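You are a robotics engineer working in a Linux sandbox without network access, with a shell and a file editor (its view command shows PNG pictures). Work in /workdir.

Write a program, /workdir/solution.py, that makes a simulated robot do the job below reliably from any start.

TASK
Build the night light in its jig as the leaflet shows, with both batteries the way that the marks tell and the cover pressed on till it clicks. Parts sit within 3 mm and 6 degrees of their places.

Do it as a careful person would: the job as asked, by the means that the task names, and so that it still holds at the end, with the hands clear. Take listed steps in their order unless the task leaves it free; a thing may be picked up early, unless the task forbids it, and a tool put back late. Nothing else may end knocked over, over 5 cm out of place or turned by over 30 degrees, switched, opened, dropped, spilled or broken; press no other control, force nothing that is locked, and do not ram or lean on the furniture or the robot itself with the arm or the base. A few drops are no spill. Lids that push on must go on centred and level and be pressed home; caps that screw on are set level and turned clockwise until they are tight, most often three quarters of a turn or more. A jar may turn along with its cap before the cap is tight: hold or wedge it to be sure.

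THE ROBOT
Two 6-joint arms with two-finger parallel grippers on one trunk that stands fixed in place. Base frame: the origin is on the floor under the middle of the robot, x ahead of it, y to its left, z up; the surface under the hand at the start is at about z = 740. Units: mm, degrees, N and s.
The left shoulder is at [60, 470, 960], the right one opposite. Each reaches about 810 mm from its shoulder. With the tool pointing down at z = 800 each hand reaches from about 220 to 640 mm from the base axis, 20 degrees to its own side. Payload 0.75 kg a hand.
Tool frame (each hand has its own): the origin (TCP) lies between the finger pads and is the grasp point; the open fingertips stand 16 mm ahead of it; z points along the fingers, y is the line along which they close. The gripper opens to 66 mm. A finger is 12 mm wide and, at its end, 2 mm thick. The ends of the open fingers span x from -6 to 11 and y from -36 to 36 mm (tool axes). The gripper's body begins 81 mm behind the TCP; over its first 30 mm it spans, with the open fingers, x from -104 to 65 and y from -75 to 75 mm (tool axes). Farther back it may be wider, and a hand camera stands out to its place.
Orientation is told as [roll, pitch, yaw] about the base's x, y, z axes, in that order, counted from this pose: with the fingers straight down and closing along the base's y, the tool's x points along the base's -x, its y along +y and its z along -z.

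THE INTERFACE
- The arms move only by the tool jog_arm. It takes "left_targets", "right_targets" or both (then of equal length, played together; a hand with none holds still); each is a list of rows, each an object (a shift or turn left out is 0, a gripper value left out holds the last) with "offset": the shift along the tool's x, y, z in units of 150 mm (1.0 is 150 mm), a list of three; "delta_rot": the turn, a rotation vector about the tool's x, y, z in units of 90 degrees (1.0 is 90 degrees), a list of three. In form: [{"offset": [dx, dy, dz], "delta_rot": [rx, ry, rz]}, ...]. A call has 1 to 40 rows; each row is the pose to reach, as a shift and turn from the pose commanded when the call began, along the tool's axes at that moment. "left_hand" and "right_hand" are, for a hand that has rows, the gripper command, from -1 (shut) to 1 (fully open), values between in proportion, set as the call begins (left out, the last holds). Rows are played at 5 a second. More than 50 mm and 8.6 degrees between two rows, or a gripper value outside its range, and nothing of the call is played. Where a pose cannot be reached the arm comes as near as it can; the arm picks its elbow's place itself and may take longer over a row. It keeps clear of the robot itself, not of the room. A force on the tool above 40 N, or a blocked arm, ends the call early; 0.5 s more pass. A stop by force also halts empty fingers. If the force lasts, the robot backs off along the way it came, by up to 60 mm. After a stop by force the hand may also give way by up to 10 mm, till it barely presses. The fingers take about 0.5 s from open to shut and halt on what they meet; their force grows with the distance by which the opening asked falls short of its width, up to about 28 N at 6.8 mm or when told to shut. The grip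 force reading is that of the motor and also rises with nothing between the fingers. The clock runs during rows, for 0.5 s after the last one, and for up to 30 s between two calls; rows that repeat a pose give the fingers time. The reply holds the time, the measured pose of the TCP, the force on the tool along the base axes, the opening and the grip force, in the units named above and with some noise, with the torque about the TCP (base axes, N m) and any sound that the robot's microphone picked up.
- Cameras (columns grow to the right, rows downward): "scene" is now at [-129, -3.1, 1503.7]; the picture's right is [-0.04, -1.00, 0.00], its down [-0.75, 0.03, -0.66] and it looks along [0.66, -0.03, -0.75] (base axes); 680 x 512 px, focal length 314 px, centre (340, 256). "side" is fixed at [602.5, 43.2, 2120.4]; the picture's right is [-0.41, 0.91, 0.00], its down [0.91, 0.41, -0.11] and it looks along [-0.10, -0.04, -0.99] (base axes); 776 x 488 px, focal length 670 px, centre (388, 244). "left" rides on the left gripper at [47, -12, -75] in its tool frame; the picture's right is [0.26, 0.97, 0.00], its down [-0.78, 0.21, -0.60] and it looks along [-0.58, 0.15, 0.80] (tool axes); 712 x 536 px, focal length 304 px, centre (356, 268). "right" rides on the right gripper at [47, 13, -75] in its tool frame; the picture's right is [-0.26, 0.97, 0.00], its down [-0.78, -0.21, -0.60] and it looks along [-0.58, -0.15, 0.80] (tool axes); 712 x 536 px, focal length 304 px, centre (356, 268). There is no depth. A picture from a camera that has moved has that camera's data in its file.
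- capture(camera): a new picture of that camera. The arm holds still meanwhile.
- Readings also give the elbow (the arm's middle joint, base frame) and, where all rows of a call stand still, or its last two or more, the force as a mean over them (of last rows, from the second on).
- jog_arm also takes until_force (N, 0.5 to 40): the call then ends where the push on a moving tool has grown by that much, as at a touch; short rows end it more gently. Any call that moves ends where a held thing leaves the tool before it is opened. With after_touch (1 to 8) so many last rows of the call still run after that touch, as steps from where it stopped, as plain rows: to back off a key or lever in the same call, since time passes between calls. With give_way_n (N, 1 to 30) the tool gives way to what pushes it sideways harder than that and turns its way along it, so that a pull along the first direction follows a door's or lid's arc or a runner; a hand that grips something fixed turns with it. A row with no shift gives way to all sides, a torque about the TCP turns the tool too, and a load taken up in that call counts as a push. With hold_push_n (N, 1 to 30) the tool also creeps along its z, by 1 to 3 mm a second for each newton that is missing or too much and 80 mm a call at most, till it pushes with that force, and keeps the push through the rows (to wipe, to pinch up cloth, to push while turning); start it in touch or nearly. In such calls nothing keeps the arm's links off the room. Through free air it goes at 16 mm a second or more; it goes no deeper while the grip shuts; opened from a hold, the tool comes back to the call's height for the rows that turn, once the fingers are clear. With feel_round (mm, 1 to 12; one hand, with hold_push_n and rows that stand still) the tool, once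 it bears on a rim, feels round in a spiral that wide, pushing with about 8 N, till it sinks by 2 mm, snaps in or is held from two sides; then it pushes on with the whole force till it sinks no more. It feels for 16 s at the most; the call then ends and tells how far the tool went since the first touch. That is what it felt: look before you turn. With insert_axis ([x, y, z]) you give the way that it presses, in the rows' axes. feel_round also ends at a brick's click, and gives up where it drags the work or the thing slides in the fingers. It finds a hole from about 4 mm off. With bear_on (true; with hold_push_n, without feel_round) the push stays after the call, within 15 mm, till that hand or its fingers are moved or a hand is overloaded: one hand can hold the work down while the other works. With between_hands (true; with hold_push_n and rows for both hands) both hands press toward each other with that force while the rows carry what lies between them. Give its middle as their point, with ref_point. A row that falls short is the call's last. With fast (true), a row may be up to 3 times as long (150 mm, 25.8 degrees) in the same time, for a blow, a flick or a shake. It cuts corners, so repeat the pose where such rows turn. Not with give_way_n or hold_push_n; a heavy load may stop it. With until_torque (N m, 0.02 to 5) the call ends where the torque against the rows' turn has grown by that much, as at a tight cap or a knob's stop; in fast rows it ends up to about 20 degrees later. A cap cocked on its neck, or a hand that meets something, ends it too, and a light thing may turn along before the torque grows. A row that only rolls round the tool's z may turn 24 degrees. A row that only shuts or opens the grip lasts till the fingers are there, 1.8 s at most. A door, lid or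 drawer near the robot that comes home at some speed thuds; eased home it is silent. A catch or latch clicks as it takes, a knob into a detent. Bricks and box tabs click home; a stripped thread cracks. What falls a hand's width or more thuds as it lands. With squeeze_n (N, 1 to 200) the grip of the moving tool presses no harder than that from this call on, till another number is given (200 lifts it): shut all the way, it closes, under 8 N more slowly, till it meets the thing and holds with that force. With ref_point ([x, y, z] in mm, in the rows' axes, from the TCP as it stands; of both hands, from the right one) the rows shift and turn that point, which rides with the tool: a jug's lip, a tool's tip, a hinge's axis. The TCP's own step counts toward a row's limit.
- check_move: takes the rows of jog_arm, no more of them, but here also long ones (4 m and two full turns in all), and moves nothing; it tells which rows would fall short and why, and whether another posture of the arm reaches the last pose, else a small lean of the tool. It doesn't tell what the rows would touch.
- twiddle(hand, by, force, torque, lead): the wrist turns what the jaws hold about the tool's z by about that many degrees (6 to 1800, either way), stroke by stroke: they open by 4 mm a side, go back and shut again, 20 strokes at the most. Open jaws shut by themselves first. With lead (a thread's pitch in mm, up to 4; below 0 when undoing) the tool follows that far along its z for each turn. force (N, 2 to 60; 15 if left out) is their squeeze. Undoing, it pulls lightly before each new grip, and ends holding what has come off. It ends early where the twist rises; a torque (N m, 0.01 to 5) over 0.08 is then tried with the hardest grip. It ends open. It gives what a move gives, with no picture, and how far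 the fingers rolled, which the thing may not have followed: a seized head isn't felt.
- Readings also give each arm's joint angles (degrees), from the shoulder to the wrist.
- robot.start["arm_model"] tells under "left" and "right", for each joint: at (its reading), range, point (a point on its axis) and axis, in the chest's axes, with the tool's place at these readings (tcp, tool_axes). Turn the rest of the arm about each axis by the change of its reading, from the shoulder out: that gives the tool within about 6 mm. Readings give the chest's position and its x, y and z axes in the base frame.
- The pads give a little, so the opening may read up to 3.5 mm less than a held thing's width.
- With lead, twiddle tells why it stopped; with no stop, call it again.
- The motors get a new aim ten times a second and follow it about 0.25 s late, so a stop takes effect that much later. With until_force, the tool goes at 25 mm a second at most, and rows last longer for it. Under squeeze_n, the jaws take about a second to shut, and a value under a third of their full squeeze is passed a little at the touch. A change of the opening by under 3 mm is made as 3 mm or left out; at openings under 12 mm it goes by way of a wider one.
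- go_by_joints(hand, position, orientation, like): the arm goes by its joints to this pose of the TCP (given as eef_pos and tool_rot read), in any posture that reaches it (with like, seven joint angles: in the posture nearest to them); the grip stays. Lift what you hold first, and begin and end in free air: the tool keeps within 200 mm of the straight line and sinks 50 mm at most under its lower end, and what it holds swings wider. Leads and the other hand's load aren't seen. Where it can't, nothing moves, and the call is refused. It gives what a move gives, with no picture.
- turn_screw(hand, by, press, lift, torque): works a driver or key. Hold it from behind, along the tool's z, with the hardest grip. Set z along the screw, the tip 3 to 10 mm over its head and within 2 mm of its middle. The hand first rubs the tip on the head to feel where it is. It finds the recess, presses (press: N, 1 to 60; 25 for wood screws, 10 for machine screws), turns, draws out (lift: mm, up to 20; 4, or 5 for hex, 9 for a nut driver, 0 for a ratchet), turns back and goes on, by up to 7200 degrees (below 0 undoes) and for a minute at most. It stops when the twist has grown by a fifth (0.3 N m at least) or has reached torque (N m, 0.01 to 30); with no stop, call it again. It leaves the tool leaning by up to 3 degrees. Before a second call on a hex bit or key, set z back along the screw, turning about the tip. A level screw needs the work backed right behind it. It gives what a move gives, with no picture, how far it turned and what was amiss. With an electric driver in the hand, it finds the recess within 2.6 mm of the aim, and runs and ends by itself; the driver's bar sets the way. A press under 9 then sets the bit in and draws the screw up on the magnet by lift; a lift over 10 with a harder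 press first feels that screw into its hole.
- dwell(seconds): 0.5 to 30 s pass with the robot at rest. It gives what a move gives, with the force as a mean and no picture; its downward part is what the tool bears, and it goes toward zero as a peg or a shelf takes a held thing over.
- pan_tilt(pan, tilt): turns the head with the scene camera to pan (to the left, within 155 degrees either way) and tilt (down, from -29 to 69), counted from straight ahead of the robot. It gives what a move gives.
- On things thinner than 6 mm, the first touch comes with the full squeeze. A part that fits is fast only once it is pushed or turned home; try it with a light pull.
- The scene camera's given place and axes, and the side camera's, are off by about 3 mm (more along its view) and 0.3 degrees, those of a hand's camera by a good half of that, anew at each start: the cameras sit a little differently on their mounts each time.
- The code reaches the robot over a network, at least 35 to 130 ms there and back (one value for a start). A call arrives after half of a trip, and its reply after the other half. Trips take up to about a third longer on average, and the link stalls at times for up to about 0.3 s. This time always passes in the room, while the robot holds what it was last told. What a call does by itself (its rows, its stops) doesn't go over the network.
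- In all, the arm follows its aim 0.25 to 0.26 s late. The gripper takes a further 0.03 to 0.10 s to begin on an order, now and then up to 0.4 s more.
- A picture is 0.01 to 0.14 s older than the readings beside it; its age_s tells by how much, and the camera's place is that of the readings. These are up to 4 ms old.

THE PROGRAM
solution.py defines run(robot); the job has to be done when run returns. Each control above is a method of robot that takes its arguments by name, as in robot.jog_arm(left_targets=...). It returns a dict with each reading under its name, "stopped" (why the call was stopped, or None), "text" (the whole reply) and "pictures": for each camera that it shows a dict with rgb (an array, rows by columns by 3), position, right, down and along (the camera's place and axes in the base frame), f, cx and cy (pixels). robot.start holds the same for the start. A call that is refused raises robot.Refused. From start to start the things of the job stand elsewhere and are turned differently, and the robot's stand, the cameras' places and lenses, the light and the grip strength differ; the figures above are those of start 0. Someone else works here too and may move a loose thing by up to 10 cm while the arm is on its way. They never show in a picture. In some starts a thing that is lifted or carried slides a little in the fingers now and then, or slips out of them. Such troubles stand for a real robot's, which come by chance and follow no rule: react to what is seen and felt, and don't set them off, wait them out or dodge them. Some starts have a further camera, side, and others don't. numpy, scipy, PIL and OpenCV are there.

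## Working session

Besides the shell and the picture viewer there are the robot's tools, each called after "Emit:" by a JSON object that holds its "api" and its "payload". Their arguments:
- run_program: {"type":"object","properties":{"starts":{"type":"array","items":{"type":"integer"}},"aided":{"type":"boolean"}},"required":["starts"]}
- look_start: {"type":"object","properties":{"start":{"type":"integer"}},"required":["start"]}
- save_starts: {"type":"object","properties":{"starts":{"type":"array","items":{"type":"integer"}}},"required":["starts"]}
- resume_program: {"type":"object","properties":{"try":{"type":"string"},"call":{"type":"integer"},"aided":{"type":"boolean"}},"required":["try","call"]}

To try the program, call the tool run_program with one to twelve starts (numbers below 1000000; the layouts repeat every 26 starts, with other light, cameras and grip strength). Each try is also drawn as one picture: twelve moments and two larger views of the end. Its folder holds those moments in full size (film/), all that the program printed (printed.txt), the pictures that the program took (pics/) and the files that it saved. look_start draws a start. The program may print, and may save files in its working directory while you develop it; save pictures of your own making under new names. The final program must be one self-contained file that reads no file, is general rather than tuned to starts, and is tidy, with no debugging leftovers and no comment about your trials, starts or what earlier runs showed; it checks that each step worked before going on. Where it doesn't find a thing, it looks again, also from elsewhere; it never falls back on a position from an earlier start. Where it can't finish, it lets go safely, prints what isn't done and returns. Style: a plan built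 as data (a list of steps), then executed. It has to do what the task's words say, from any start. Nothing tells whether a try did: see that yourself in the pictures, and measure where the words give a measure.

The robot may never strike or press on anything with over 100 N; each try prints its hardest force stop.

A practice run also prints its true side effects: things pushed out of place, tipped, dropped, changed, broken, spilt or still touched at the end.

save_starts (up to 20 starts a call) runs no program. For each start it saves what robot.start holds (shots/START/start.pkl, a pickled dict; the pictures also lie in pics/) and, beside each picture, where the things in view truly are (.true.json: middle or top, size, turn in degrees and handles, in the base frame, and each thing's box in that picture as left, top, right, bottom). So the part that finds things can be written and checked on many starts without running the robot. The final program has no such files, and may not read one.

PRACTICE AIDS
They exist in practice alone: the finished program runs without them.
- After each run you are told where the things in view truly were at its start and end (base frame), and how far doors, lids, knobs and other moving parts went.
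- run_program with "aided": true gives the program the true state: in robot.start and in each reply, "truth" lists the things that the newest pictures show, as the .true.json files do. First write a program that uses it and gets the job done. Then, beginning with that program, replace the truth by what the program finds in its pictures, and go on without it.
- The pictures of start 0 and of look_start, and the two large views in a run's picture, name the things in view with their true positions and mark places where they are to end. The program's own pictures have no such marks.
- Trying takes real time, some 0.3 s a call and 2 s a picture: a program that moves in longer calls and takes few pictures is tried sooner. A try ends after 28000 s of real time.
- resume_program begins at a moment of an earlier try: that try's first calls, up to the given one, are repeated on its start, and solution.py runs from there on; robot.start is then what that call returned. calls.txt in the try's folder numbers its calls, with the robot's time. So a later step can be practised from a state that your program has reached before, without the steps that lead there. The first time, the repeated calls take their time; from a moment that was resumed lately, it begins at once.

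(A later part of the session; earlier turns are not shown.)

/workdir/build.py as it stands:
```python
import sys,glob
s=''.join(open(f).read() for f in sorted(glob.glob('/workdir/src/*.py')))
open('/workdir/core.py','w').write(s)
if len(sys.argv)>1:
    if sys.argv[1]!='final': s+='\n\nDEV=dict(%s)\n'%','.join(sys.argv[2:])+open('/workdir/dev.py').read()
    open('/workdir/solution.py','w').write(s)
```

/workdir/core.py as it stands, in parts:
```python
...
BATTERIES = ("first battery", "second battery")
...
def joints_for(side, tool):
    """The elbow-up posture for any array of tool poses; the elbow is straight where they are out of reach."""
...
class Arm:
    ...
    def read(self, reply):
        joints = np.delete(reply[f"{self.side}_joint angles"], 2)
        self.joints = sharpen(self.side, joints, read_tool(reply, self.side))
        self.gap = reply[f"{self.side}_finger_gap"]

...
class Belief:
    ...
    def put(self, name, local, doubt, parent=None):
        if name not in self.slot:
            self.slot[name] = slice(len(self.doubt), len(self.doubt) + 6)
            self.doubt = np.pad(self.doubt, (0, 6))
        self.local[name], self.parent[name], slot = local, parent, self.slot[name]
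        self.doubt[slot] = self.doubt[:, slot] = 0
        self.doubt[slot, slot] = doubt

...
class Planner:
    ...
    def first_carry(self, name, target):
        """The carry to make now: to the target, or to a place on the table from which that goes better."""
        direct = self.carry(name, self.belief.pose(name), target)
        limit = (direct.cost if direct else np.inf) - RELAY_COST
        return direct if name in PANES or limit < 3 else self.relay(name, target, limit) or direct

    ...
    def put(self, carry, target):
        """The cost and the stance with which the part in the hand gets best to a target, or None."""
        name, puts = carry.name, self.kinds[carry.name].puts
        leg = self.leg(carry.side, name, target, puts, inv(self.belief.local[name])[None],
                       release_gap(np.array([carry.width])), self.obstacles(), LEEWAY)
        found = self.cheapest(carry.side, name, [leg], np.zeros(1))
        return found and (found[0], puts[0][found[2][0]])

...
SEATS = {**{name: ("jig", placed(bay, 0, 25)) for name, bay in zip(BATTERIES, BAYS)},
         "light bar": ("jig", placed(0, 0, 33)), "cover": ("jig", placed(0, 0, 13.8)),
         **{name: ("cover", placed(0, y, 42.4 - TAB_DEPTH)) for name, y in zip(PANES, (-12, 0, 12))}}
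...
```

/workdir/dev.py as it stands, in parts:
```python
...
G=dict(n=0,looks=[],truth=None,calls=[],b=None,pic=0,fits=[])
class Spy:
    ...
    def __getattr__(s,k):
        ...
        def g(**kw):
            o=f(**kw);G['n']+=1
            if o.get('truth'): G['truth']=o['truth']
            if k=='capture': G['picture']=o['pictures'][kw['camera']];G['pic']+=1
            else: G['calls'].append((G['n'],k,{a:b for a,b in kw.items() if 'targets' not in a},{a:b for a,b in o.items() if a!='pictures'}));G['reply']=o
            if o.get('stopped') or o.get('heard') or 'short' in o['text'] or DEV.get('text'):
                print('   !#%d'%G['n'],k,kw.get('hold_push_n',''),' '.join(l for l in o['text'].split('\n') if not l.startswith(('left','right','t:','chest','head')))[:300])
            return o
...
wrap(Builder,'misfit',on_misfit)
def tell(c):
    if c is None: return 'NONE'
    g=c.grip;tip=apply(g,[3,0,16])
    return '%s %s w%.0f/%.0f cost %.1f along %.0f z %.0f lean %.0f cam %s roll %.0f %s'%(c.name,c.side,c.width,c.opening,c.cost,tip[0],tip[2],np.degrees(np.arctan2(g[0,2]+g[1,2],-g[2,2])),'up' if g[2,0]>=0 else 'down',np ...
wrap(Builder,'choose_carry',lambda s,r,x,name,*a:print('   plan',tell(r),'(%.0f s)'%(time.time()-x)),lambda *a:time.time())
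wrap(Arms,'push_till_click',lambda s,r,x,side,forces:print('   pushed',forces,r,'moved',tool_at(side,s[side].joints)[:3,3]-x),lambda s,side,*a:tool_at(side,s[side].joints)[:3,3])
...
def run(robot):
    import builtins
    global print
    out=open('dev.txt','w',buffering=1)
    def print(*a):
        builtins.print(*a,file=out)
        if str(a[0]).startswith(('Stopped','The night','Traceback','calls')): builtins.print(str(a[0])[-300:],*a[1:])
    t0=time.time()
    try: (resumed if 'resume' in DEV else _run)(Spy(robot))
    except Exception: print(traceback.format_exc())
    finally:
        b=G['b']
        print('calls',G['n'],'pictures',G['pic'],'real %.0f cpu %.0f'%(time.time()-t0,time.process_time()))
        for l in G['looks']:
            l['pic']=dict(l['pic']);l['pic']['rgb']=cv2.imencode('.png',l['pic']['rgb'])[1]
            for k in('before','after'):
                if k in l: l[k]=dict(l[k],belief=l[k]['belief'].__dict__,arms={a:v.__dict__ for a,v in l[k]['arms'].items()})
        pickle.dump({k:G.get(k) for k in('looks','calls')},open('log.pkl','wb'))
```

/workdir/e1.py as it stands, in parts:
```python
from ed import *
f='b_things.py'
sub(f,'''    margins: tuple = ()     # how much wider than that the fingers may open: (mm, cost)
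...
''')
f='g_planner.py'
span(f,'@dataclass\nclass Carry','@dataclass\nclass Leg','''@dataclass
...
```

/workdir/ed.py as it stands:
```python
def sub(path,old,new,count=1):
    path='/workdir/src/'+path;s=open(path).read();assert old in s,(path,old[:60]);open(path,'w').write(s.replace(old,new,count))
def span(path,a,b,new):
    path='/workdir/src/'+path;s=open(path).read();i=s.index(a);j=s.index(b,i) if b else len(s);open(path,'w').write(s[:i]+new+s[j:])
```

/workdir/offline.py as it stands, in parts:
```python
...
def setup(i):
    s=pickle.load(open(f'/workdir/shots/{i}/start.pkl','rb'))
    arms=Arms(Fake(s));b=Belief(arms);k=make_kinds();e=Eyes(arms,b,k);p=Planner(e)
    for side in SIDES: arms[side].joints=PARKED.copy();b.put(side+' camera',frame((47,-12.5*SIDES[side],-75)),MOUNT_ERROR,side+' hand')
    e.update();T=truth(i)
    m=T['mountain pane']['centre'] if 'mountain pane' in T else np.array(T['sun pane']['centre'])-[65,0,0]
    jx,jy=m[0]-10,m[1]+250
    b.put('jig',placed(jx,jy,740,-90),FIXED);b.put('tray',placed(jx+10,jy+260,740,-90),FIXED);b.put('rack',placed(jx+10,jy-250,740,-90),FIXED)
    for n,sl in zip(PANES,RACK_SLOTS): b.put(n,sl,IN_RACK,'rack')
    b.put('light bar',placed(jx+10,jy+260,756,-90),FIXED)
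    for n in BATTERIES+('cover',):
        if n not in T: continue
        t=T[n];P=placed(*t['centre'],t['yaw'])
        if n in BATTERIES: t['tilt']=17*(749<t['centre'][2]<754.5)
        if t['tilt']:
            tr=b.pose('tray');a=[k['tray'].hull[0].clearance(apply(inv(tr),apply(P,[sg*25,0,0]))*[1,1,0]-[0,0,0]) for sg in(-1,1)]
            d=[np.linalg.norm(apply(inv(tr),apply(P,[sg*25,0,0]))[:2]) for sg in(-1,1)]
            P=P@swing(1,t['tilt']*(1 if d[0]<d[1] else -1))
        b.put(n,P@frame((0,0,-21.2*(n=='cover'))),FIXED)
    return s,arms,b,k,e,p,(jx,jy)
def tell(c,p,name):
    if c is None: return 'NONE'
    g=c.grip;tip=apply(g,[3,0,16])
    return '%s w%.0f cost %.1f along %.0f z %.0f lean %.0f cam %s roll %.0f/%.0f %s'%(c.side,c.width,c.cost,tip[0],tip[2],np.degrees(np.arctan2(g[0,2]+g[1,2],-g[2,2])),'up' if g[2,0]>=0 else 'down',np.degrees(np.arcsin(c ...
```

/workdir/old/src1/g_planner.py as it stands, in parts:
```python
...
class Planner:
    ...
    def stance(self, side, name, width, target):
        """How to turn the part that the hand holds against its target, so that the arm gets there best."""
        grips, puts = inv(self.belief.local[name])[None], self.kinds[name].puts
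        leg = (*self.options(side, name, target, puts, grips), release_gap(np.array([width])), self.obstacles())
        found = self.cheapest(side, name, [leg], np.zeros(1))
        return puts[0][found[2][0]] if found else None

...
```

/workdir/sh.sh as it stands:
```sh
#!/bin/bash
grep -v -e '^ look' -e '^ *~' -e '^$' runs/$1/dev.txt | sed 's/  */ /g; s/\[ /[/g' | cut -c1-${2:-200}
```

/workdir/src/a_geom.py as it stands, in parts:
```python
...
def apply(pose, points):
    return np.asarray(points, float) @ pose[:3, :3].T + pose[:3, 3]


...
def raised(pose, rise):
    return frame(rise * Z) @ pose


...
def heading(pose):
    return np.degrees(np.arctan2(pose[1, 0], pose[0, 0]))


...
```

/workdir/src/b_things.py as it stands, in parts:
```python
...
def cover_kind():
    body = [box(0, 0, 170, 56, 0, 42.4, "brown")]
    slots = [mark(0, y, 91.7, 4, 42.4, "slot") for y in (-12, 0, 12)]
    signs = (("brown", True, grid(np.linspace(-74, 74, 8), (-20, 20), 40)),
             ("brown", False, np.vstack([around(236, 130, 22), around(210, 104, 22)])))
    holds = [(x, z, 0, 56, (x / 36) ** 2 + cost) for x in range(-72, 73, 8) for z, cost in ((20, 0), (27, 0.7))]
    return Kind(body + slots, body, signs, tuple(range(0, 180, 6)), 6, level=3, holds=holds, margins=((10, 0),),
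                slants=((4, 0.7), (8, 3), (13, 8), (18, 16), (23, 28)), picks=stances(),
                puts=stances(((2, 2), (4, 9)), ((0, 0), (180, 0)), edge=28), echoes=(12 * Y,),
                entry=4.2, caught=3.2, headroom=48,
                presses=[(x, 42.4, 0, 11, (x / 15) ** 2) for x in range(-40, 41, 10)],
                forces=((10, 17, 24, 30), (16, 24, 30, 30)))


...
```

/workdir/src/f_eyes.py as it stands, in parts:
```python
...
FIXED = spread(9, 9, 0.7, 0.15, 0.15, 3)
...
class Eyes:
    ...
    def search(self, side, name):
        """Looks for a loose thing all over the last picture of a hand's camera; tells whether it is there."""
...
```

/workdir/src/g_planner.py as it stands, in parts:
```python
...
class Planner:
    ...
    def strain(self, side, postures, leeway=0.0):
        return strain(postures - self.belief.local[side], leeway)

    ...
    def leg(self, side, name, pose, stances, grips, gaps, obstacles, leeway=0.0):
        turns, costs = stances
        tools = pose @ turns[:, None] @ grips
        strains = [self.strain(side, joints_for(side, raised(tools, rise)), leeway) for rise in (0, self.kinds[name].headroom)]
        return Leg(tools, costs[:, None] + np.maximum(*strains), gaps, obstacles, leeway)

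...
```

```bash
cd /workdir && python - <<'E'
s=open('offline.py').read()
s=s.replace('IN_RACK','IN_SLOT').replace('260,756,-90','260,755.5,-90')
s=s[:s.index('def tell')]+'''def tell(c):
    if c is None: return 'NONE'
    g=c.grip;tip=apply(g,[3,0,16])
    return '%s w%.0f/%.0f cost %.1f along %.0f z %.0f lean %.0f cam %s roll %.0f %s'%(c.side,c.width,c.opening,c.cost,tip[0],tip[2],np.degrees(np.arctan2(g[0,2]+g[1,2],-g[2,2])),'up' if g[2,0]>=0 else 'down',np.degrees(np.arcsin(c.stance[2,1]))+np.degrees(np.arcsin(abs(g[2,1]))),'' if c.place is None else 'REST %s %.0f'%(c.place[:2,3],heading(c.place)))
'''
open('offline.py','w').write(s)
E
cat > t_plan.py <<'E'
from offline import *
import sys,resource
for i in map(int,sys.argv[1:]):
    s,arms,b,k,e,p,J=setup(i);print('==',i,J)
    t0=time.time()
    bats=sorted([n for n in BATTERIES if n in b.local],key=lambda n:-b.pose(n)[1,3])
    for n,pose in zip(BATTERIES,[b.pose(n) for n in bats]): b.put(n,pose,FIXED)
    for n,(base,place) in SEATS.items():
        if n not in b.local: continue
        goal=b.pose(base)@place
        src=b.pose(n);c=p.first_carry(n,goal);txt=tell(c)
        if c and c.place is not None: b.put(n,c.place,FIXED);c=p.first_carry(n,goal);txt+=' -> '+tell(c)
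        if c is None or c.cost>7 or '->' in txt: print('  ',n[:8],src[:3,3],'%.0f'%heading(src),txt)
        b.put(n,goal,FIXED)
    if time.time()-t0>12: print('   time %.1f'%(time.time()-t0))
print('MB',resource.getrusage(0).ru_maxrss/1e3)
E
export OMP_NUM_THREADS=1 OPENBLAS_NUM_THREADS=1; (python t_plan.py $(seq 0 12) > v/p1.txt 2>&1 & python t_plan.py $(seq 13 25) > v/p2.txt 2>&1; wait); cat v/p1.txt v/p2.txt
```

```text
== 0 (540.0, 0.0)
== 1 (540.0, -100.0)
   light ba [550.  160.  755.5] -90 left w36/47 cost 1.6 along 0 z 2 lean 6 cam up roll 0 REST [340.   0.] -90 -> right w36/47 cost 1.8 along 7 z 3 lean -12 cam up roll 0 
   cover [ 643.  -108.   739.8] 98 right w56/66 cost 19.1 along -70 z 23 lean 13 cam up roll 13 
== 2 (540.0, 0.0)
   second b [532. 146. 747.] 170 left w50/61 cost 3.6 along 0 z -3 lean 0 cam up roll 0 REST [340.   0.] -60 -> right w14/25 cost 1.4 along -2 z -2 lean -30 cam up roll 0 
   cover [654.  302.  747.8] -111 left w56/66 cost 3.6 along -1 z 17 lean -4 cam up roll 8 REST [340. 180.] -90 -> left w56/66 cost 0.9 along 5 z 23 lean -42 cam up roll 0 
== 3 (540.0, -100.0)
   first ba [423. 218. 752.] -3 left w14/25 cost 0.3 along -1 z -4 lean -12 cam up roll 0 REST [340.   0.] 150 -> right w14/25 cost 0.9 along -1 z -3 lean -18 cam up roll 0 
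   light ba [550.  160.  755.5] -90 left w36/47 cost 1.6 along 0 z 2 lean 6 cam up roll 0 REST [340.   0.] -90 -> right w36/47 cost 1.8 along 7 z 3 lean -12 cam up roll 0 
   cover [677.  275.5 744.1] -27 left w56/66 cost 1.7 along -6 z 22 lean 30 cam down roll 0 REST [ 340. -120.] -90 -> right w56/66 cost 0.1 along -7 z 21 lean 12 cam up roll 0 
   time 13.7
== 4 (540.0, 0.0)
   second b [681.  96. 747.] 64 NONE
== 5 (540.0, -100.0)
   light ba [550.  160.  755.5] -90 left w36/47 cost 1.6 along 0 z 2 lean 6 cam up roll 0 REST [340.   0.] -90 -> right w36/47 cost 1.8 along 7 z 3 lean -12 cam up roll 0 
   cover [709.8 208.9 744.9] 144 left w56/66 cost 1.3 along 14 z 23 lean -36 cam up roll 0 REST [340. 120.] -90 -> right w56/66 cost 0.3 along -2 z 22 lean -24 cam up roll 0 
   time 13.0
== 6 (590.0, 0.0)
   cover [670.  260.  747.8] -90 left w56/66 cost 7.6 along -62 z 19 lean 36 cam up roll 8 
   sun pane [ 665.  -250.   745.7] -90 right w3/20 cost 11.6 along 37 z 85 lean -54 cam up roll 4 
== 7 (540.0, -100.0)
   light ba [550.  160.  755.5] -90 left w36/47 cost 1.6 along 0 z 2 lean 6 cam up roll 0 REST [340. -60.] -90 -> right w36/47 cost 1.8 along -1 z 3 lean -12 cam up roll 0 
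   cover [387.3  91.4 744.9] -25 left w56/66 cost 0.0 along 0 z 20 lean 0 cam up roll 0 REST [340.   0.] -90 -> right w56/66 cost 0.1 along 7 z 21 lean -12 cam up roll 0 
== 8 (590.0, -50.0)
   first ba [412.  53. 747.] 42 left w14/25 cost 0.6 along 0 z -5 lean 0 cam up roll 0 REST [340.   0.] -60 -> right w14/25 cost 5.3 along -2 z -0 lean -36 cam up roll 0 
   light ba [600.  210.  755.5] -90 left w36/47 cost 1.8 along 1 z 3 lean 18 cam up roll 0 REST [400. -60.] -30 -> right w36/47 cost 6.8 along 38 z 4 lean -30 cam up roll 0 
   cover [470.5 220.7 746.1] -81 left w56/66 cost 0.0 along 0 z 20 lean 0 cam up roll 0 REST [400.  60.] -60 -> right w56/66 cost 2.1 along 22 z 21 lean -33 cam up roll 4 
   sun pane [ 665.  -300.   745.7] -90 right w3/20 cost 7.1 along 27 z 92 lean -54 cam up roll 4 
   time 15.1
== 9 (540.0, 0.0)
   second b [449. -38. 747.] 36 right w14/25 cost 0.8 along 0 z -5 lean 0 cam up roll 0 REST [ 340. -180.] 90 -> right w14/25 cost 1.4 along -2 z -2 lean -30 cam up roll 0 
== 10 (540.0, 0.0)
   light ba [550.  260.  755.5] -90 left w36/42 cost 7.3 along -14 z 2 lean 29 cam down roll 6 
== 11 (540.0, 0.0)
   second b [487. -14. 747.] 94 right w50/61 cost 8.5 along -0 z -2 lean -12 cam up roll -6 REST [ 340. -180.] -60 -> right w14/25 cost 1.4 along -2 z -2 lean -30 cam up roll 0 
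== 12 (540.0, -100.0)
   first ba [572. 321. 747.] -75 left w14/25 cost 0.6 along 0 z -5 lean 0 cam up roll 0 REST [340.   0.] -60 -> right w14/25 cost 0.8 along -2 z -3 lean -24 cam up roll 0 
   light ba [550.  160.  755.5] -90 left w36/47 cost 1.6 along 0 z 2 lean 6 cam up roll 0 REST [340.   0.] -90 -> right w36/47 cost 1.8 along 7 z 3 lean -12 cam up roll 0 
   cover [649.  140.  747.8] -109 NONE
   time 18.2
MB 324.572
== 13 (540.0, 50.0)
== 14 (590.0, -50.0)
   first ba [662. 211. 755.] -12 left w14/25 cost 1.9 along 2 z -3 lean 24 cam down roll 0 REST [ 340. -120.] -60 -> right w14/25 cost 5.1 along -3 z 0 lean -42 cam up roll 0 
   light ba [600.  210.  755.5] -90 left w36/47 cost 1.8 along 1 z 3 lean 18 cam up roll 0 REST [400. -60.] -30 -> right w36/47 cost 6.8 along 38 z 4 lean -30 cam up roll 0 
   cover [454.6 209.1 744.9] 73 right w56/66 cost 7.3 along -70 z 23 lean 36 cam down roll 0 
   sun pane [ 665.  -300.   745.7] -90 right w3/20 cost 7.1 along 27 z 92 lean -54 cam up roll 4 
   time 12.2
== 15 (590.0, -50.0)
   first ba [491. 163. 755.] -173 left w14/25 cost 0.6 along 0 z -5 lean 0 cam up roll 0 REST [400. 120.] -150 -> right w14/25 cost 5.2 along -3 z 0 lean -42 cam up roll 0 
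   second b [471.  79. 747.] -175 right w14/25 cost 7.0 along 2 z -0 lean -36 cam down roll -12 
   light ba [600.  210.  755.5] -90 left w36/47 cost 2.3 along -8 z 2 lean 6 cam up roll 0 REST [340. 180.] -90 -> right w36/47 cost 6.7 along 38 z 4 lean -36 cam down roll 0 
   sun pane [ 665.  -300.   745.7] -90 right w3/20 cost 7.1 along 27 z 92 lean -54 cam up roll 4 
   time 12.4
== 16 (540.0, 50.0)
   first ba [736. 304. 747.] 103 left w50/61 cost 7.3 along -0 z -2 lean -30 cam down roll -12 REST [340. 180.] 120 -> left w14/25 cost 0.8 along 1 z -3 lean 18 cam up roll 0 
== 17 (540.0, -100.0)
   light ba [550.  160.  755.5] -90 left w36/47 cost 1.6 along 0 z 2 lean 6 cam up roll 0 REST [340.   0.] -90 -> right w36/47 cost 1.8 along 7 z 3 lean -12 cam up roll 0 
   cover [553.  342.  739.8] 2 left w56/66 cost 0.0 along 0 z 20 lean 0 cam up roll 0 REST [340.   0.] -90 -> right w56/66 cost 0.1 along 7 z 21 lean -12 cam up roll 0 
   time 13.2
== 18 (540.0, 0.0)
== 19 (540.0, -100.0)
   first ba [618. 276. 752.] 80 left w14/25 cost 0.5 along 0 z -5 lean 0 cam up roll 0 REST [340.   0.] -60 -> right w14/25 cost 0.8 along -2 z -3 lean -24 cam up roll 0 
   light ba [550.  160.  755.5] -90 left w36/47 cost 1.6 along 0 z 2 lean 6 cam up roll 0 REST [340.   0.] -90 -> right w36/47 cost 1.8 along 7 z 3 lean -12 cam up roll 0 
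   cover [664.  111.  747.8] 116 left w56/66 cost 7.2 along 69 z 22 lean -50 cam up roll 4 
== 20 (540.0, -100.0)
   light ba [550.  160.  755.5] -90 left w36/47 cost 1.6 along 0 z 2 lean 6 cam up roll 0 REST [340.   0.] -90 -> right w36/47 cost 1.8 along 7 z 3 lean -12 cam up roll 0 
== 21 (540.0, 0.0)
== 22 (540.0, 0.0)
   second b [432.  32. 747.] 121 left w14/25 cost 0.9 along -0 z -4 lean -6 cam down roll 0 REST [340. -60.] 120 -> right w14/25 cost 1.8 along -2 z -3 lean -24 cam up roll 0 
== 23 (540.0, 0.0)
   first ba [692. 266. 747.] 154 left w14/25 cost 2.1 along 2 z -3 lean -24 cam down roll 0 REST [340. 180.] -150 -> left w14/25 cost 1.2 along 2 z -2 lean 36 cam up roll 0 
   second b [608. 252. 755.] 88 left w14/25 cost 0.6 along -1 z -4 lean -12 cam up roll 0 REST [340. -60.] 90 -> right w14/25 cost 1.8 along -2 z -3 lean -24 cam up roll 0 
== 24 (540.0, 0.0)
   first ba [656. 128. 747.] -98 left w50/56 cost 10.7 along 0 z -1 lean 30 cam down roll 6 REST [340. 120.] 90 -> left w14/25 cost 1.2 along 2 z -2 lean 36 cam up roll 0 
== 25 (540.0, -100.0)
   first ba [426. 258. 753.] -5 left w14/25 cost 0.3 along -1 z -4 lean -12 cam up roll 0 REST [340. -60.] 90 -> right w14/25 cost 0.8 along -2 z -3 lean -24 cam up roll 0 
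   light ba [550.  160.  755.5] -90 left w36/47 cost 1.6 along 0 z 2 lean 6 cam up roll 0 REST [340.   0.] -90 -> right w36/47 cost 1.8 along 7 z 3 lean -12 cam up roll 0 
   cover [688.1 248.7 744.1] 125 left w56/66 cost 7.1 along 69 z 22 lean -50 cam up roll 4 
   time 12.1
MB 327.824
```

```bash
cd /workdir && python - <<'E'
from ed import *
sub('b_things.py','''    holds = [(x, z, 0, 56, (x / 36) ** 2 + cost) for x in range(-72, 73, 8) for z, cost in ((20, 0), (27, 0.7))]''','''    holds = [(x, z, 0, 56, (x / 36) ** 2 + cost) for x in range(-72, 73, 12) for z, cost in ((20, 0), (27, 0.7), (34, 3))]''')
E
python build.py dev; export OMP_NUM_THREADS=1 OPENBLAS_NUM_THREADS=1; python t_plan.py 12 1 2 6 19 | grep -e == -e cover
```

```text
== 12 (540.0, -100.0)
   cover [649.  140.  747.8] -109 left w56/66 cost 37.8 along -58 z 25 lean 42 cam up roll 23 
== 1 (540.0, -100.0)
   cover [ 643.  -108.   739.8] 98 right w56/66 cost 19.1 along -70 z 23 lean 13 cam up roll 13 
== 2 (540.0, 0.0)
   cover [654.  302.  747.8] -111 left w56/66 cost 3.6 along -1 z 17 lean -4 cam up roll 8 REST [340. 180.] -90 -> left w56/66 cost 1.0 along 9 z 23 lean -42 cam up roll 0 
== 6 (590.0, 0.0)
   cover [670.  260.  747.8] -90 left w56/66 cost 7.6 along -58 z 19 lean 36 cam up roll 8 
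== 19 (540.0, -100.0)
   cover [664.  111.  747.8] 116 left w56/66 cost 7.2 along 69 z 22 lean -50 cam up roll 4 
```

```bash
cd /workdir && python - <<'E'
from ed import *
sub('g_planner.py','''        strains = [self.strain(side, joints_for(side, raised(tools, rise)), leeway) for rise in (0, self.kinds[name].headroom)]
''','''        strains = [[self.strain(side, joints_for(side, raised(row, rise)), leeway) for row in tools]
                   for rise in (0, self.kinds[name].headroom)]
''')
s=open('dev.py').read()
s=s.replace("""if k=='capture': G['picture']=o['pictures'][kw['camera']];G['pic']+=1""","""if k=='capture': p=o['pictures'][kw['camera']];G['picture']=dict(p,rgb=cv2.imencode('.png',p['rgb'])[1]);G['pic']+=1""")
s=s.replace("""            l['pic']=dict(l['pic']);l['pic']['rgb']=cv2.imencode('.png',l['pic']['rgb'])[1]\n""","")
s=s.replace("time.process_time()))","time.process_time()),'MB',__import__('resource').getrusage(0).ru_maxrss//1000)")
open('dev.py','w').write(s)
E
python build.py dev; export OMP_NUM_THREADS=1 OPENBLAS_NUM_THREADS=1; python t_plan.py 12; free -m; df -h /workdir | tail -1; du -sh runs
cat > sm.sh <<'E'
#!/bin/bash
# compact summary of a run: ./sm.sh 019
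for d in runs/$1*; do python - $d <<'P'
import sys,re
d=sys.argv[1];out=[];cur=''
for l in open(d+'/dev.txt'):
    l=re.sub(' +',' ',l.strip())
    if l.startswith('=='):
        if cur.strip() and ' ' in cur.strip(): out.append(cur)
        w=l.split();cur='['+(w[3][:4] if w[2]=='seat' else w[2])+']'
    elif l.startswith('plan'):
        m=re.search(r'(left|right) w(\d+)/\d+ cost ([\d.]+).*roll (\S+)',l);cur+=' %s%s'%(m[1][0].upper(),m[3].split('.')[0])+('e' if m[2]=='50' else '')+('r'+m[4] if m[4] not in('0','-0') else '')+('>rest' if 'REST' in l else '')
    elif l.startswith('peck'): cur+='.'
    elif l.startswith('pushed'): cur+=' push+' if 'True' in l else ' push-'
    elif l.startswith('TROUBLE'): cur+=' {%s}'%l[8:90]
    elif l.startswith('!#') and 'snap' not in l: cur+=' <%s>'%l[:110]
    elif l.startswith('- set_aside'): cur+=' ASIDE'
    elif l.startswith('search'): cur+=' srch(%s)'%' '.join(l.split()[1:-3] if 'True' in l else l.split()[1:])
    elif l.startswith('survey') and 'MISSING' in l: cur+=' MISSING(%s)'%','.join(x.split()[-2] for x in l.split(';') if 'MISSING' in x)
    elif l.startswith(('Stopped','The night','calls','Traceback')) or 'Error' in l: cur+=' | '+l[:70]
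print(d[5:],' '.join(out+[cur]))
P
done
E
chmod +x sm.sh; ./sm.sh 018_start39
```

```text
== 12 (540.0, -100.0)
   first ba [572. 321. 747.] -75 left w14/25 cost 0.6 along 0 z -5 lean 0 cam up roll 0 REST [340.   0.] -60 -> right w14/25 cost 0.8 along -2 z -3 lean -24 cam up roll 0 
   light ba [550.  160.  755.5] -90 left w36/47 cost 1.6 along 0 z 2 lean 6 cam up roll 0 REST [340.   0.] -90 -> right w36/47 cost 1.8 along 7 z 3 lean -12 cam up roll 0 
   cover [649.  140.  747.8] -109 left w56/66 cost 37.8 along -58 z 25 lean 42 cam up roll 23 
   time 12.7
MB 207.948
               total        used        free      shared  buff/cache   available
Mem:            3984         377        3449          13         380        3607
Swap:              0           0           0
/dev/vda        252G  3.0G   79G   4% /
1.4G	runs
018_start39 [firs] L0. push+ [seco] L3r6. push+ [ligh] L4r-6 {#107 the light bar is not where it was} L3r-3.. [cove] L0. push+ [mead] R1. [moun] R2. [sun] R2. [withdraw] | The night light is built. | calls 281 pictures 111 real 755 cpu 33
```

Emit:
{"api": "run_program", "payload": {"starts": [52,53,28,29,30,32,34,38,40,42,49,50], "aided": true}}

```text
start 52: the program ran to its end; ended at 452 s after 275 calls; force stops 0; side effects: none; picture: runs/019_start52/film.png
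truly, at the start (base frame, mm): light bar middle [550.0, 260.0, 759.0], turned -90.0 degrees; meadow pane middle [485.0, -250.0, 776.0], turned -90.0 degrees; mountain pane middle [550.0, -250.0, 795.0], turned -90.0 degrees; sun pane middle [615.0, -250.0, 814.0], turned -90.0 degrees; battery middle [443.0, 81.0, 747.0], turned 162.0 degrees; battery middle [453.0, 10.0, 747.0], turned -8.0 degrees; wooden cover middle [620.0, 260.0, 769.0], turned -89.0 degrees; night light chassis middle [540.0, 0.0, 764.0], turned -90.0 degrees
truly, at the end (base frame, mm): light bar middle [541.0, -1.0, 777.0], turned -90.0 degrees; meadow pane middle [528.0, -1.0, 815.0], turned -90.0 degrees; mountain pane middle [540.0, -1.0, 834.0], turned -90.0 degrees; sun pane middle [552.0, 0.0, 852.0], turned -90.0 degrees; battery middle [540.0, 29.0, 765.0], turned -89.0 degrees; battery middle [540.0, -29.0, 765.0], turned -90.0 degrees; wooden cover middle [540.0, 0.0, 775.0], turned -90.0 degrees
The night light is built.
calls 275 pictures 98 real 867 cpu 29 MB 226

start 53: the program ran to its end; ended at 550 s after 304 calls; force stops 0; side effects: none; picture: runs/019_start53/film.png
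truly, at the start (base frame, mm): light bar middle [550.0, 160.0, 759.0], turned -90.0 degrees; meadow pane middle [485.0, -350.0, 776.0], turned -90.0 degrees; mountain pane middle [550.0, -350.0, 795.0], turned -90.0 degrees; sun pane middle [615.0, -350.0, 814.0], turned -90.0 degrees; battery middle [414.0, -134.0, 747.0], turned -63.0 degrees; battery middle [402.0, -203.0, 747.0], turned 13.0 degrees; wooden cover middle [643.0, -108.0, 761.0], turned 98.0 degrees; night light chassis middle [540.0, -100.0, 764.0], turned -90.0 degrees
truly, at the end (base frame, mm): light bar middle [541.0, -100.0, 777.0], turned -90.0 degrees; meadow pane middle [529.0, -99.0, 815.0], turned -90.0 degrees; mountain pane middle [541.0, -100.0, 834.0], turned -90.0 degrees; sun pane middle [551.0, -99.0, 852.0], turned -90.0 degrees; battery middle [540.0, -71.0, 765.0], turned -90.0 degrees; battery middle [541.0, -129.0, 765.0], turned -90.0 degrees; wooden cover middle [540.0, -100.0, 775.0], turned 90.0 degrees
The night light is built.
calls 304 pictures 108 real 1004 cpu 44 MB 241

start 28: the program ran to its end; ended at 602 s after 361 calls; force stops 0; side effects: none; picture: runs/019_start28/film.png
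truly, at the start (base frame, mm): light bar middle [550.0, 260.0, 759.0], turned -90.0 degrees; meadow pane middle [485.0, -250.0, 776.0], turned -90.0 degrees; mountain pane middle [550.0, -250.0, 795.0], turned -90.0 degrees; sun pane middle [615.0, -250.0, 814.0], turned -90.0 degrees; battery middle [532.0, 146.0, 747.0], turned 170.0 degrees; battery middle [478.0, 407.0, 747.0], turned -132.0 degrees; wooden cover middle [654.0, 302.0, 769.0], turned -111.0 degrees; night light chassis middle [540.0, 0.0, 764.0], turned -90.0 degrees
truly, at the end (base frame, mm): light bar middle [541.0, -1.0, 777.0], turned -90.0 degrees; meadow pane middle [529.0, 0.0, 815.0], turned -90.0 degrees; mountain pane middle [540.0, 0.0, 834.0], turned -90.0 degrees; sun pane middle [553.0, 0.0, 852.0], turned -90.0 degrees; battery middle [540.0, -29.0, 766.0], turned -90.0 degrees; battery middle [541.0, 29.0, 765.0], turned -90.0 degrees; wooden cover middle [540.0, 0.0, 775.0], turned -90.0 degrees
The night light is built.
calls 361 pictures 123 real 1128 cpu 41 MB 244

start 29: the program ran to its end; ended at 623 s after 355 calls; force stops 0; side effects: none; picture: runs/019_start29/film.png
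truly, at the start (base frame, mm): light bar middle [550.0, 160.0, 759.0], turned -90.0 degrees; meadow pane middle [485.0, -350.0, 776.0], turned -90.0 degrees; mountain pane middle [550.0, -350.0, 795.0], turned -90.0 degrees; sun pane middle [615.0, -350.0, 814.0], turned -90.0 degrees; battery middle [423.0, 218.0, 752.0], turned -3.0 degrees; battery middle [365.0, -81.0, 747.0], turned 43.0 degrees; wooden cover middle [680.0, 274.0, 765.0], turned -27.0 degrees; night light chassis middle [540.0, -100.0, 764.0], turned -90.0 degrees
truly, at the end (base frame, mm): light bar middle [540.0, -100.0, 777.0], turned -90.0 degrees; meadow pane middle [528.0, -100.0, 815.0], turned -90.0 degrees; mountain pane middle [540.0, -100.0, 834.0], turned -90.0 degrees; sun pane middle [552.0, -100.0, 852.0], turned -90.0 degrees; battery middle [540.0, -71.0, 765.0], turned -90.0 degrees; battery middle [540.0, -129.0, 765.0], turned -90.0 degrees; wooden cover middle [540.0, -100.0, 775.0], turned 90.0 degrees
The night light is built.
calls 355 pictures 120 real 1157 cpu 44 MB 267

start 30: the program ran to its end; ended at 652 s after 364 calls; force stops 0; side effects: none; picture: runs/019_start30/film.png
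truly, at the start (base frame, mm): light bar middle [550.0, 260.0, 759.0], turned -90.0 degrees; meadow pane middle [485.0, -250.0, 776.0], turned -90.0 degrees; mountain pane middle [550.0, -250.0, 795.0], turned -90.0 degrees; sun pane middle [615.0, -250.0, 814.0], turned -90.0 degrees; battery middle [406.0, 96.0, 747.0], turned 153.0 degrees; battery middle [681.0, 96.0, 747.0], turned 64.0 degrees; wooden cover middle [620.0, 260.0, 769.0], turned -90.0 degrees
truly, at the end (base frame, mm): light bar middle [540.0, 1.0, 777.0], turned -90.0 degrees; meadow pane middle [528.0, 1.0, 815.0], turned -90.0 degrees; mountain pane middle [540.0, 0.0, 834.0], turned -90.0 degrees; sun pane middle [552.0, 1.0, 852.0], turned -90.0 degrees; battery middle [540.0, -29.0, 765.0], turned -90.0 degrees; battery middle [540.0, 29.0, 766.0], turned -89.0 degrees; wooden cover middle [540.0, 0.0, 775.0], turned -90.0 degrees
The night light is built.
calls 364 pictures 122 real 1240 cpu 39 MB 241

start 32: the program ran to its end; ended at 510 s after 315 calls; force stops 0; side effects: none; picture: runs/019_start32/film.png
truly, at the start (base frame, mm): light bar middle [600.0, 260.0, 759.0], turned -90.0 degrees; meadow pane middle [535.0, -250.0, 776.0], turned -90.0 degrees; mountain pane middle [600.0, -250.0, 795.0], turned -90.0 degrees; sun pane middle [665.0, -250.0, 814.0], turned -90.0 degrees; battery middle [453.0, 90.0, 747.0], turned 44.0 degrees; battery middle [473.0, -106.0, 747.0], turned 133.0 degrees; wooden cover middle [670.0, 260.0, 769.0], turned -90.0 degrees
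truly, at the end (base frame, mm): light bar middle [590.0, 0.0, 777.0], turned -90.0 degrees; meadow pane middle [578.0, -1.0, 816.0], turned -90.0 degrees; mountain pane middle [591.0, -1.0, 835.0], turned -90.0 degrees; sun pane middle [598.0, -1.0, 853.0], turned -90.0 degrees; battery middle [591.0, 28.0, 765.0], turned -90.0 degrees; battery middle [591.0, -30.0, 765.0], turned -90.0 degrees; wooden cover middle [591.0, -1.0, 777.0], turned -90.0 degrees
The night light is built.
calls 315 pictures 119 real 966 cpu 32 MB 237

start 34: the program ran to its end; ended at 580 s after 353 calls; force stops 1, the hardest at 40 N; side effects: none; picture: runs/019_start34/film.png
truly, at the start (base frame, mm): light bar middle [600.0, 210.0, 759.0], turned -90.0 degrees; meadow pane middle [535.0, -300.0, 776.0], turned -90.0 degrees; mountain pane middle [600.0, -300.0, 795.0], turned -90.0 degrees; sun pane middle [665.0, -300.0, 814.0], turned -90.0 degrees; battery middle [412.0, 53.0, 747.0], turned 42.0 degrees; battery middle [437.0, -106.0, 747.0], turned 114.0 degrees; wooden cover middle [470.0, 224.0, 767.0], turned -81.0 degrees; night light chassis middle [590.0, -50.0, 764.0], turned -90.0 degrees
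truly, at the end (base frame, mm): light bar middle [590.0, -50.0, 777.0], turned -90.0 degrees; meadow pane middle [578.0, -51.0, 815.0], turned -90.0 degrees; mountain pane middle [590.0, -51.0, 834.0], turned -90.0 degrees; sun pane middle [602.0, -50.0, 852.0], turned -90.0 degrees; battery middle [590.0, -22.0, 765.0], turned -90.0 degrees; battery middle [590.0, -80.0, 766.0], turned -90.0 degrees; wooden cover middle [590.0, -51.0, 775.0], turned -90.0 degrees
The night light is built.
calls 353 pictures 130 real 1169 cpu 53 MB 259

start 38: the program ran to its end; ended at 595 s after 352 calls; force stops 0; side effects: none; picture: runs/019_start38/film.png
truly, at the start (base frame, mm): light bar middle [550.0, 160.0, 759.0], turned -90.0 degrees; meadow pane middle [485.0, -350.0, 776.0], turned -90.0 degrees; mountain pane middle [550.0, -350.0, 795.0], turned -90.0 degrees; sun pane middle [615.0, -350.0, 814.0], turned -90.0 degrees; battery middle [572.0, 321.0, 747.0], turned -75.0 degrees; battery middle [477.0, -157.0, 747.0], turned 61.0 degrees; wooden cover middle [649.0, 140.0, 769.0], turned -109.0 degrees; night light chassis middle [540.0, -100.0, 764.0], turned -90.0 degrees
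truly, at the end (base frame, mm): light bar middle [539.0, -99.0, 777.0], turned -90.0 degrees; meadow pane middle [528.0, -100.0, 815.0], turned -90.0 degrees; mountain pane middle [539.0, -100.0, 834.0], turned -90.0 degrees; sun pane middle [552.0, -99.0, 852.0], turned -90.0 degrees; battery middle [540.0, -71.0, 765.0], turned -90.0 degrees; battery middle [540.0, -129.0, 766.0], turned -90.0 degrees; wooden cover middle [540.0, -100.0, 775.0], turned 90.0 degrees
The night light is built.
calls 352 pictures 117 real 1078 cpu 45 MB 264

start 40: the program ran to its end; ended at 348 s after 219 calls; force stops 12, the hardest at 40 N; side effects: lamp bar is still touched; picture: runs/019_start40/film.png
truly, at the start (base frame, mm): light bar middle [600.0, 210.0, 759.0], turned -90.0 degrees; meadow pane middle [535.0, -300.0, 776.0], turned -90.0 degrees; mountain pane middle [600.0, -300.0, 795.0], turned -90.0 degrees; sun pane middle [665.0, -300.0, 814.0], turned -90.0 degrees; battery middle [446.0, -53.0, 747.0], turned 100.0 degrees; battery middle [662.0, 211.0, 755.0], turned -12.0 degrees; wooden cover middle [454.0, 207.0, 766.0], turned 73.0 degrees; night light chassis middle [590.0, -50.0, 764.0], turned -90.0 degrees
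truly, at the end (base frame, mm): light bar middle [383.0, 461.0, 982.0], turned 179.0 degrees; meadow pane middle [535.0, -300.0, 776.0], turned -90.0 degrees; mountain pane middle [600.0, -300.0, 795.0], turned -90.0 degrees; sun pane middle [665.0, -300.0, 814.0], turned -90.0 degrees; battery middle [590.0, -79.0, 765.0], turned -90.0 degrees; battery middle [590.0, -21.0, 765.0], turned -90.0 degrees; wooden cover middle [454.0, 207.0, 766.0], turned 73.0 degrees
Stopped because the light bar can't be put down as it is held. Not done: fit the light bar; fit the cover; fit the meadow pane; fit the mountain pane; fit the sun pane; take the hands clear
calls 219 pictures 78 real 665 cpu 39 MB 247

start 42: the program ran to its end; ended at 563 s after 328 calls; force stops 0; side effects: none; picture: runs/019_start42/film.png
truly, at the start (base frame, mm): light bar middle [550.0, 310.0, 759.0], turned -90.0 degrees; meadow pane middle [485.0, -200.0, 776.0], turned -90.0 degrees; mountain pane middle [550.0, -200.0, 795.0], turned -90.0 degrees; sun pane middle [615.0, -200.0, 814.0], turned -90.0 degrees; battery middle [620.0, 245.0, 755.0], turned -6.0 degrees; battery middle [736.0, 304.0, 747.0], turned 103.0 degrees; wooden cover middle [335.0, 29.0, 761.0], turned -67.0 degrees; night light chassis middle [540.0, 50.0, 764.0], turned -90.0 degrees
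truly, at the end (base frame, mm): light bar middle [539.0, 50.0, 777.0], turned -90.0 degrees; meadow pane middle [528.0, 50.0, 815.0], turned -90.0 degrees; mountain pane middle [540.0, 49.0, 834.0], turned -90.0 degrees; sun pane middle [552.0, 49.0, 852.0], turned -90.0 degrees; battery middle [540.0, 21.0, 765.0], turned -90.0 degrees; battery middle [540.0, 79.0, 766.0], turned -89.0 degrees; wooden cover middle [540.0, 50.0, 775.0], turned 90.0 degrees
The night light is built.
calls 328 pictures 114 real 1051 cpu 32 MB 243

start 49: the program ran to its end; ended at 579 s after 333 calls; force stops 0; side effects: none; picture: runs/019_start49/film.png
truly, at the start (base frame, mm): light bar middle [550.0, 260.0, 759.0], turned -90.0 degrees; meadow pane middle [485.0, -250.0, 776.0], turned -90.0 degrees; mountain pane middle [550.0, -250.0, 795.0], turned -90.0 degrees; sun pane middle [615.0, -250.0, 814.0], turned -90.0 degrees; battery middle [692.0, 266.0, 747.0], turned 154.0 degrees; battery middle [608.0, 252.0, 755.0], turned 88.0 degrees; wooden cover middle [326.0, 59.0, 761.0], turned 171.0 degrees; night light chassis middle [540.0, 0.0, 764.0], turned -90.0 degrees
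truly, at the end (base frame, mm): light bar middle [540.0, 1.0, 777.0], turned -90.0 degrees; meadow pane middle [529.0, 1.0, 815.0], turned -90.0 degrees; mountain pane middle [538.0, 0.0, 834.0], turned -90.0 degrees; sun pane middle [550.0, 0.0, 852.0], turned -90.0 degrees; battery middle [540.0, 29.0, 765.0], turned -90.0 degrees; battery middle [540.0, -29.0, 765.0], turned -91.0 degrees; wooden cover middle [540.0, 0.0, 775.0], turned -90.0 degrees
The night light is built.
calls 333 pictures 114 real 1074 cpu 35 MB 234

start 50: the program ran to its end; ended at 546 s after 319 calls; force stops 0; side effects: none; picture: runs/019_start50/film.png
truly, at the start (base frame, mm): light bar middle [550.0, 260.0, 759.0], turned -90.0 degrees; meadow pane middle [485.0, -250.0, 776.0], turned -90.0 degrees; mountain pane middle [550.0, -250.0, 795.0], turned -90.0 degrees; sun pane middle [615.0, -250.0, 814.0], turned -90.0 degrees; battery middle [428.0, 55.0, 747.0], turned -21.0 degrees; battery middle [656.0, 128.0, 747.0], turned -98.0 degrees; wooden cover middle [632.0, 301.0, 769.0], turned -89.0 degrees; night light chassis middle [540.0, 0.0, 764.0], turned -90.0 degrees
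truly, at the end (base frame, mm): light bar middle [539.0, 0.0, 777.0], turned -90.0 degrees; meadow pane middle [528.0, -1.0, 815.0], turned -90.0 degrees; mountain pane middle [540.0, -1.0, 834.0], turned -90.0 degrees; sun pane middle [552.0, -1.0, 852.0], turned -90.0 degrees; battery middle [540.0, -29.0, 765.0], turned -90.0 degrees; battery middle [540.0, 29.0, 765.0], turned -89.0 degrees; wooden cover middle [540.0, 0.0, 775.0], turned -90.0 degrees
The night light is built.
calls 319 pictures 111 real 1052 cpu 31 MB 234
```

```bash
cd /workdir && ./sm.sh 019 | cut -c1-1500
```

```text
019_start28 [firs] L1 <!#37 jog_arm stopped in row 7 (left hand): the held thing left the tool; the commanded pose is now the measure> {#37 the left arm was stopped: stopped in row 7 (left hand): the held thing left th} L1. push+ [seco] L4e>rest R2r-6. push+ [ligh] L0 <!#146 jog_arm stopped in row 5 (left hand): the held thing left the tool; the commanded pose is now the measur> {#146 the left arm was stopped: stopped in row 5 (left hand): the held thing left t} srch(46 light bar True [558.6) L0. [cove] L6r8 {#203 the left arm can't get there from where it stands} {#208 the left arm can't get there from where it stands} ASIDE L1.. push+ [mead] R1. [moun] R1. [sun] R1. [withdraw] | The night light is built. | calls 361 pictures 123 real 1128 cpu 41 MB 244
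019_start29 [firs] L0>rest R1. push+ [seco] R0. push- push- push- [ligh] L8r6. [cove] L1>rest R0. push+ [mead] R0. [moun] R0. [sun] R0.. [withdraw] | The night light is built. | calls 355 pictures 120 real 1157 cpu 44 MB 267
019_start30 [firs] L0>rest L10er-6>rest L2. push+ [seco] L0>rest R2. push- push+ [ligh] L1. [cove] R1. push+ [mead] R1... [moun] R1. [sun] R1. [withdraw] | The night light is built. | calls 364 pictures 122 real 1240 cpu 39 MB 241
019_start32 [firs] L5. push+ [seco] R5 {#67 the second battery is not where it was} srch(23 second battery True) R9r-12. push+ [ligh] L7r6.. {#141 the left arm can't get there from where it stands}. [cove] L9r8. push- [mead] R4. [moun] R5.. [sun] R13r4. [withdraw] | The night light is built. | calls 315 pictures 119 real 966 cpu 32 MB 237
019_start34 [firs] L9. push- push+ [seco] R2. push+ [ligh] L12r10. [cove] L9r4...... {#193 the left arm can't get there from where it stands}.. <!#218 jog_arm 24> <!#219 jog_arm 30> push- push+ [mead] R1.. [moun] R2. [sun] R19r6 <!#324 jog_arm stops so far: 1, the hardest at 40 N stopped in row 10 (right hand): the force on the tool passe> {#324 the right arm was stopped: stopped in row 10 (right hand): the force on the t}.. [withdraw] | The night light is built. | calls 353 pictures 130 real 1169 cpu 53 MB 259
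019_start38 [firs] L0>rest R1 [seco] R3r-6. push+ [ligh] L1>rest R1.. [cove] L37r23 {#191 the fingers missed the cover} L27r18>rest R0. push+ [mead] R0. [moun] R0. [sun] R0. [withdraw] | The night light is built. | calls 352 pictures 117 real 1078 cpu 45 MB 264
019_start40 [firs] srch(9 first battery True) L12r6. push- push+ [seco] R6r-6. push+ [ligh] L11r6 <!#132 jog_arm stops so far: 1, the hardest at 40 N stopped in row 6 (left hand): the force on the tool passed > {#132 the left arm was stopped: stopped in row 6 (left hand): the force on the tool} <!#138 jog_arm stops so far: 2, the hardest at 40 N stopped in row 6 (left hand): the force on the tool passed > {#138 the left arm was stopped: stopped in row 6 (left hand): the force on the tool} ASIDE <!#147 jog_arm stops so far: 3, the hardest at 40 N stopped in row 7 (left hand): the force on the tool passed > {#147 the left arm was stopped: stopped in row 7 (left hand): the force on the tool} <!#153 jog_arm stops so far: 4, the hardest at 40 N stopped in row 7 (left hand): the force on the tool passed > {#153 the left arm was stopped: stopped in row 7 (left hand): the force on the tool} ASIDE <!#162 jog_arm stops so far: 5, the hardest at 40 N stopped in row 9 (left hand): the force on the tool passed > {#162 the left arm was stopped: stopped in row 9 (left hand): the force on the tool} <!#171 jog_arm stops so far: 6, the hardest at 40 N stopped in row 9 (left hand): the force on the tool passed > {#171 the left arm was stopped: stopped in row 9 (left hand): the force on the tool} ASIDE <!#177 jog_arm stops so far: 7, the hardest at 40 N stopped in row 4 (left hand): the force on the tool passed > {#177 the left arm was stopped: stopped in row 4 (left hand): the force on the tool
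019_start42 [firs] L6er-12>rest L5r-18. push+ [seco] srch(26 second battery True) L2. push- push- push- [ligh] L0. [cove] L1r4. push+ [mead] R1. [moun] R2. [sun] R2. [withdraw] | The night light is built. | calls 328 pictures 114 real 1051 cpu 32 MB 243
019_start49 [firs] L2>rest L1. push+ [seco] L0>rest R3. push+ [ligh] L1... [cove] L1r4. push+ [mead] R1. [moun] R1.. [sun] R2. [withdraw] | The night light is built. | calls 333 pictures 114 real 1074 cpu 35 MB 234
019_start50 [firs] L10e>rest L1. push+ [seco] R5r18 {#104 the right arm can't get there from where it stands}. push- push+ [ligh] L1r3. [cove] L1. push+ [mead] R1.. [moun] R1. [sun] R1. [withdraw] | The night light is built. | calls 319 pictures 111 real 1052 cpu 31 MB 234
019_start52 [firs] L4r6 [seco] L3. push+ [ligh] L5r6.. [cove] L1. push+ [mead] R1. [moun] R1. [sun] R1. [withdraw] | The night light is built. | calls 275 pictures 98 real 867 cpu 29 MB 226
019_start53 [firs] R0. push+ [seco] R0. push+ [ligh] L1>rest <!#105 jog_arm stopped in row 6 (left hand): the held thing left the tool; the commanded pose is now the measur> {#105 the left arm was stopped: stopped in row 6 (left hand): the held thing left t} R4r3 {#116 the light bar is not where it was} R7r3. [cove] R19r13. push- push+ [mead] R0. [moun] R0. [sun] R0. [withdraw] | The night light is built. | calls 304 pictures 108 real 1004 cpu 44 MB 241
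```

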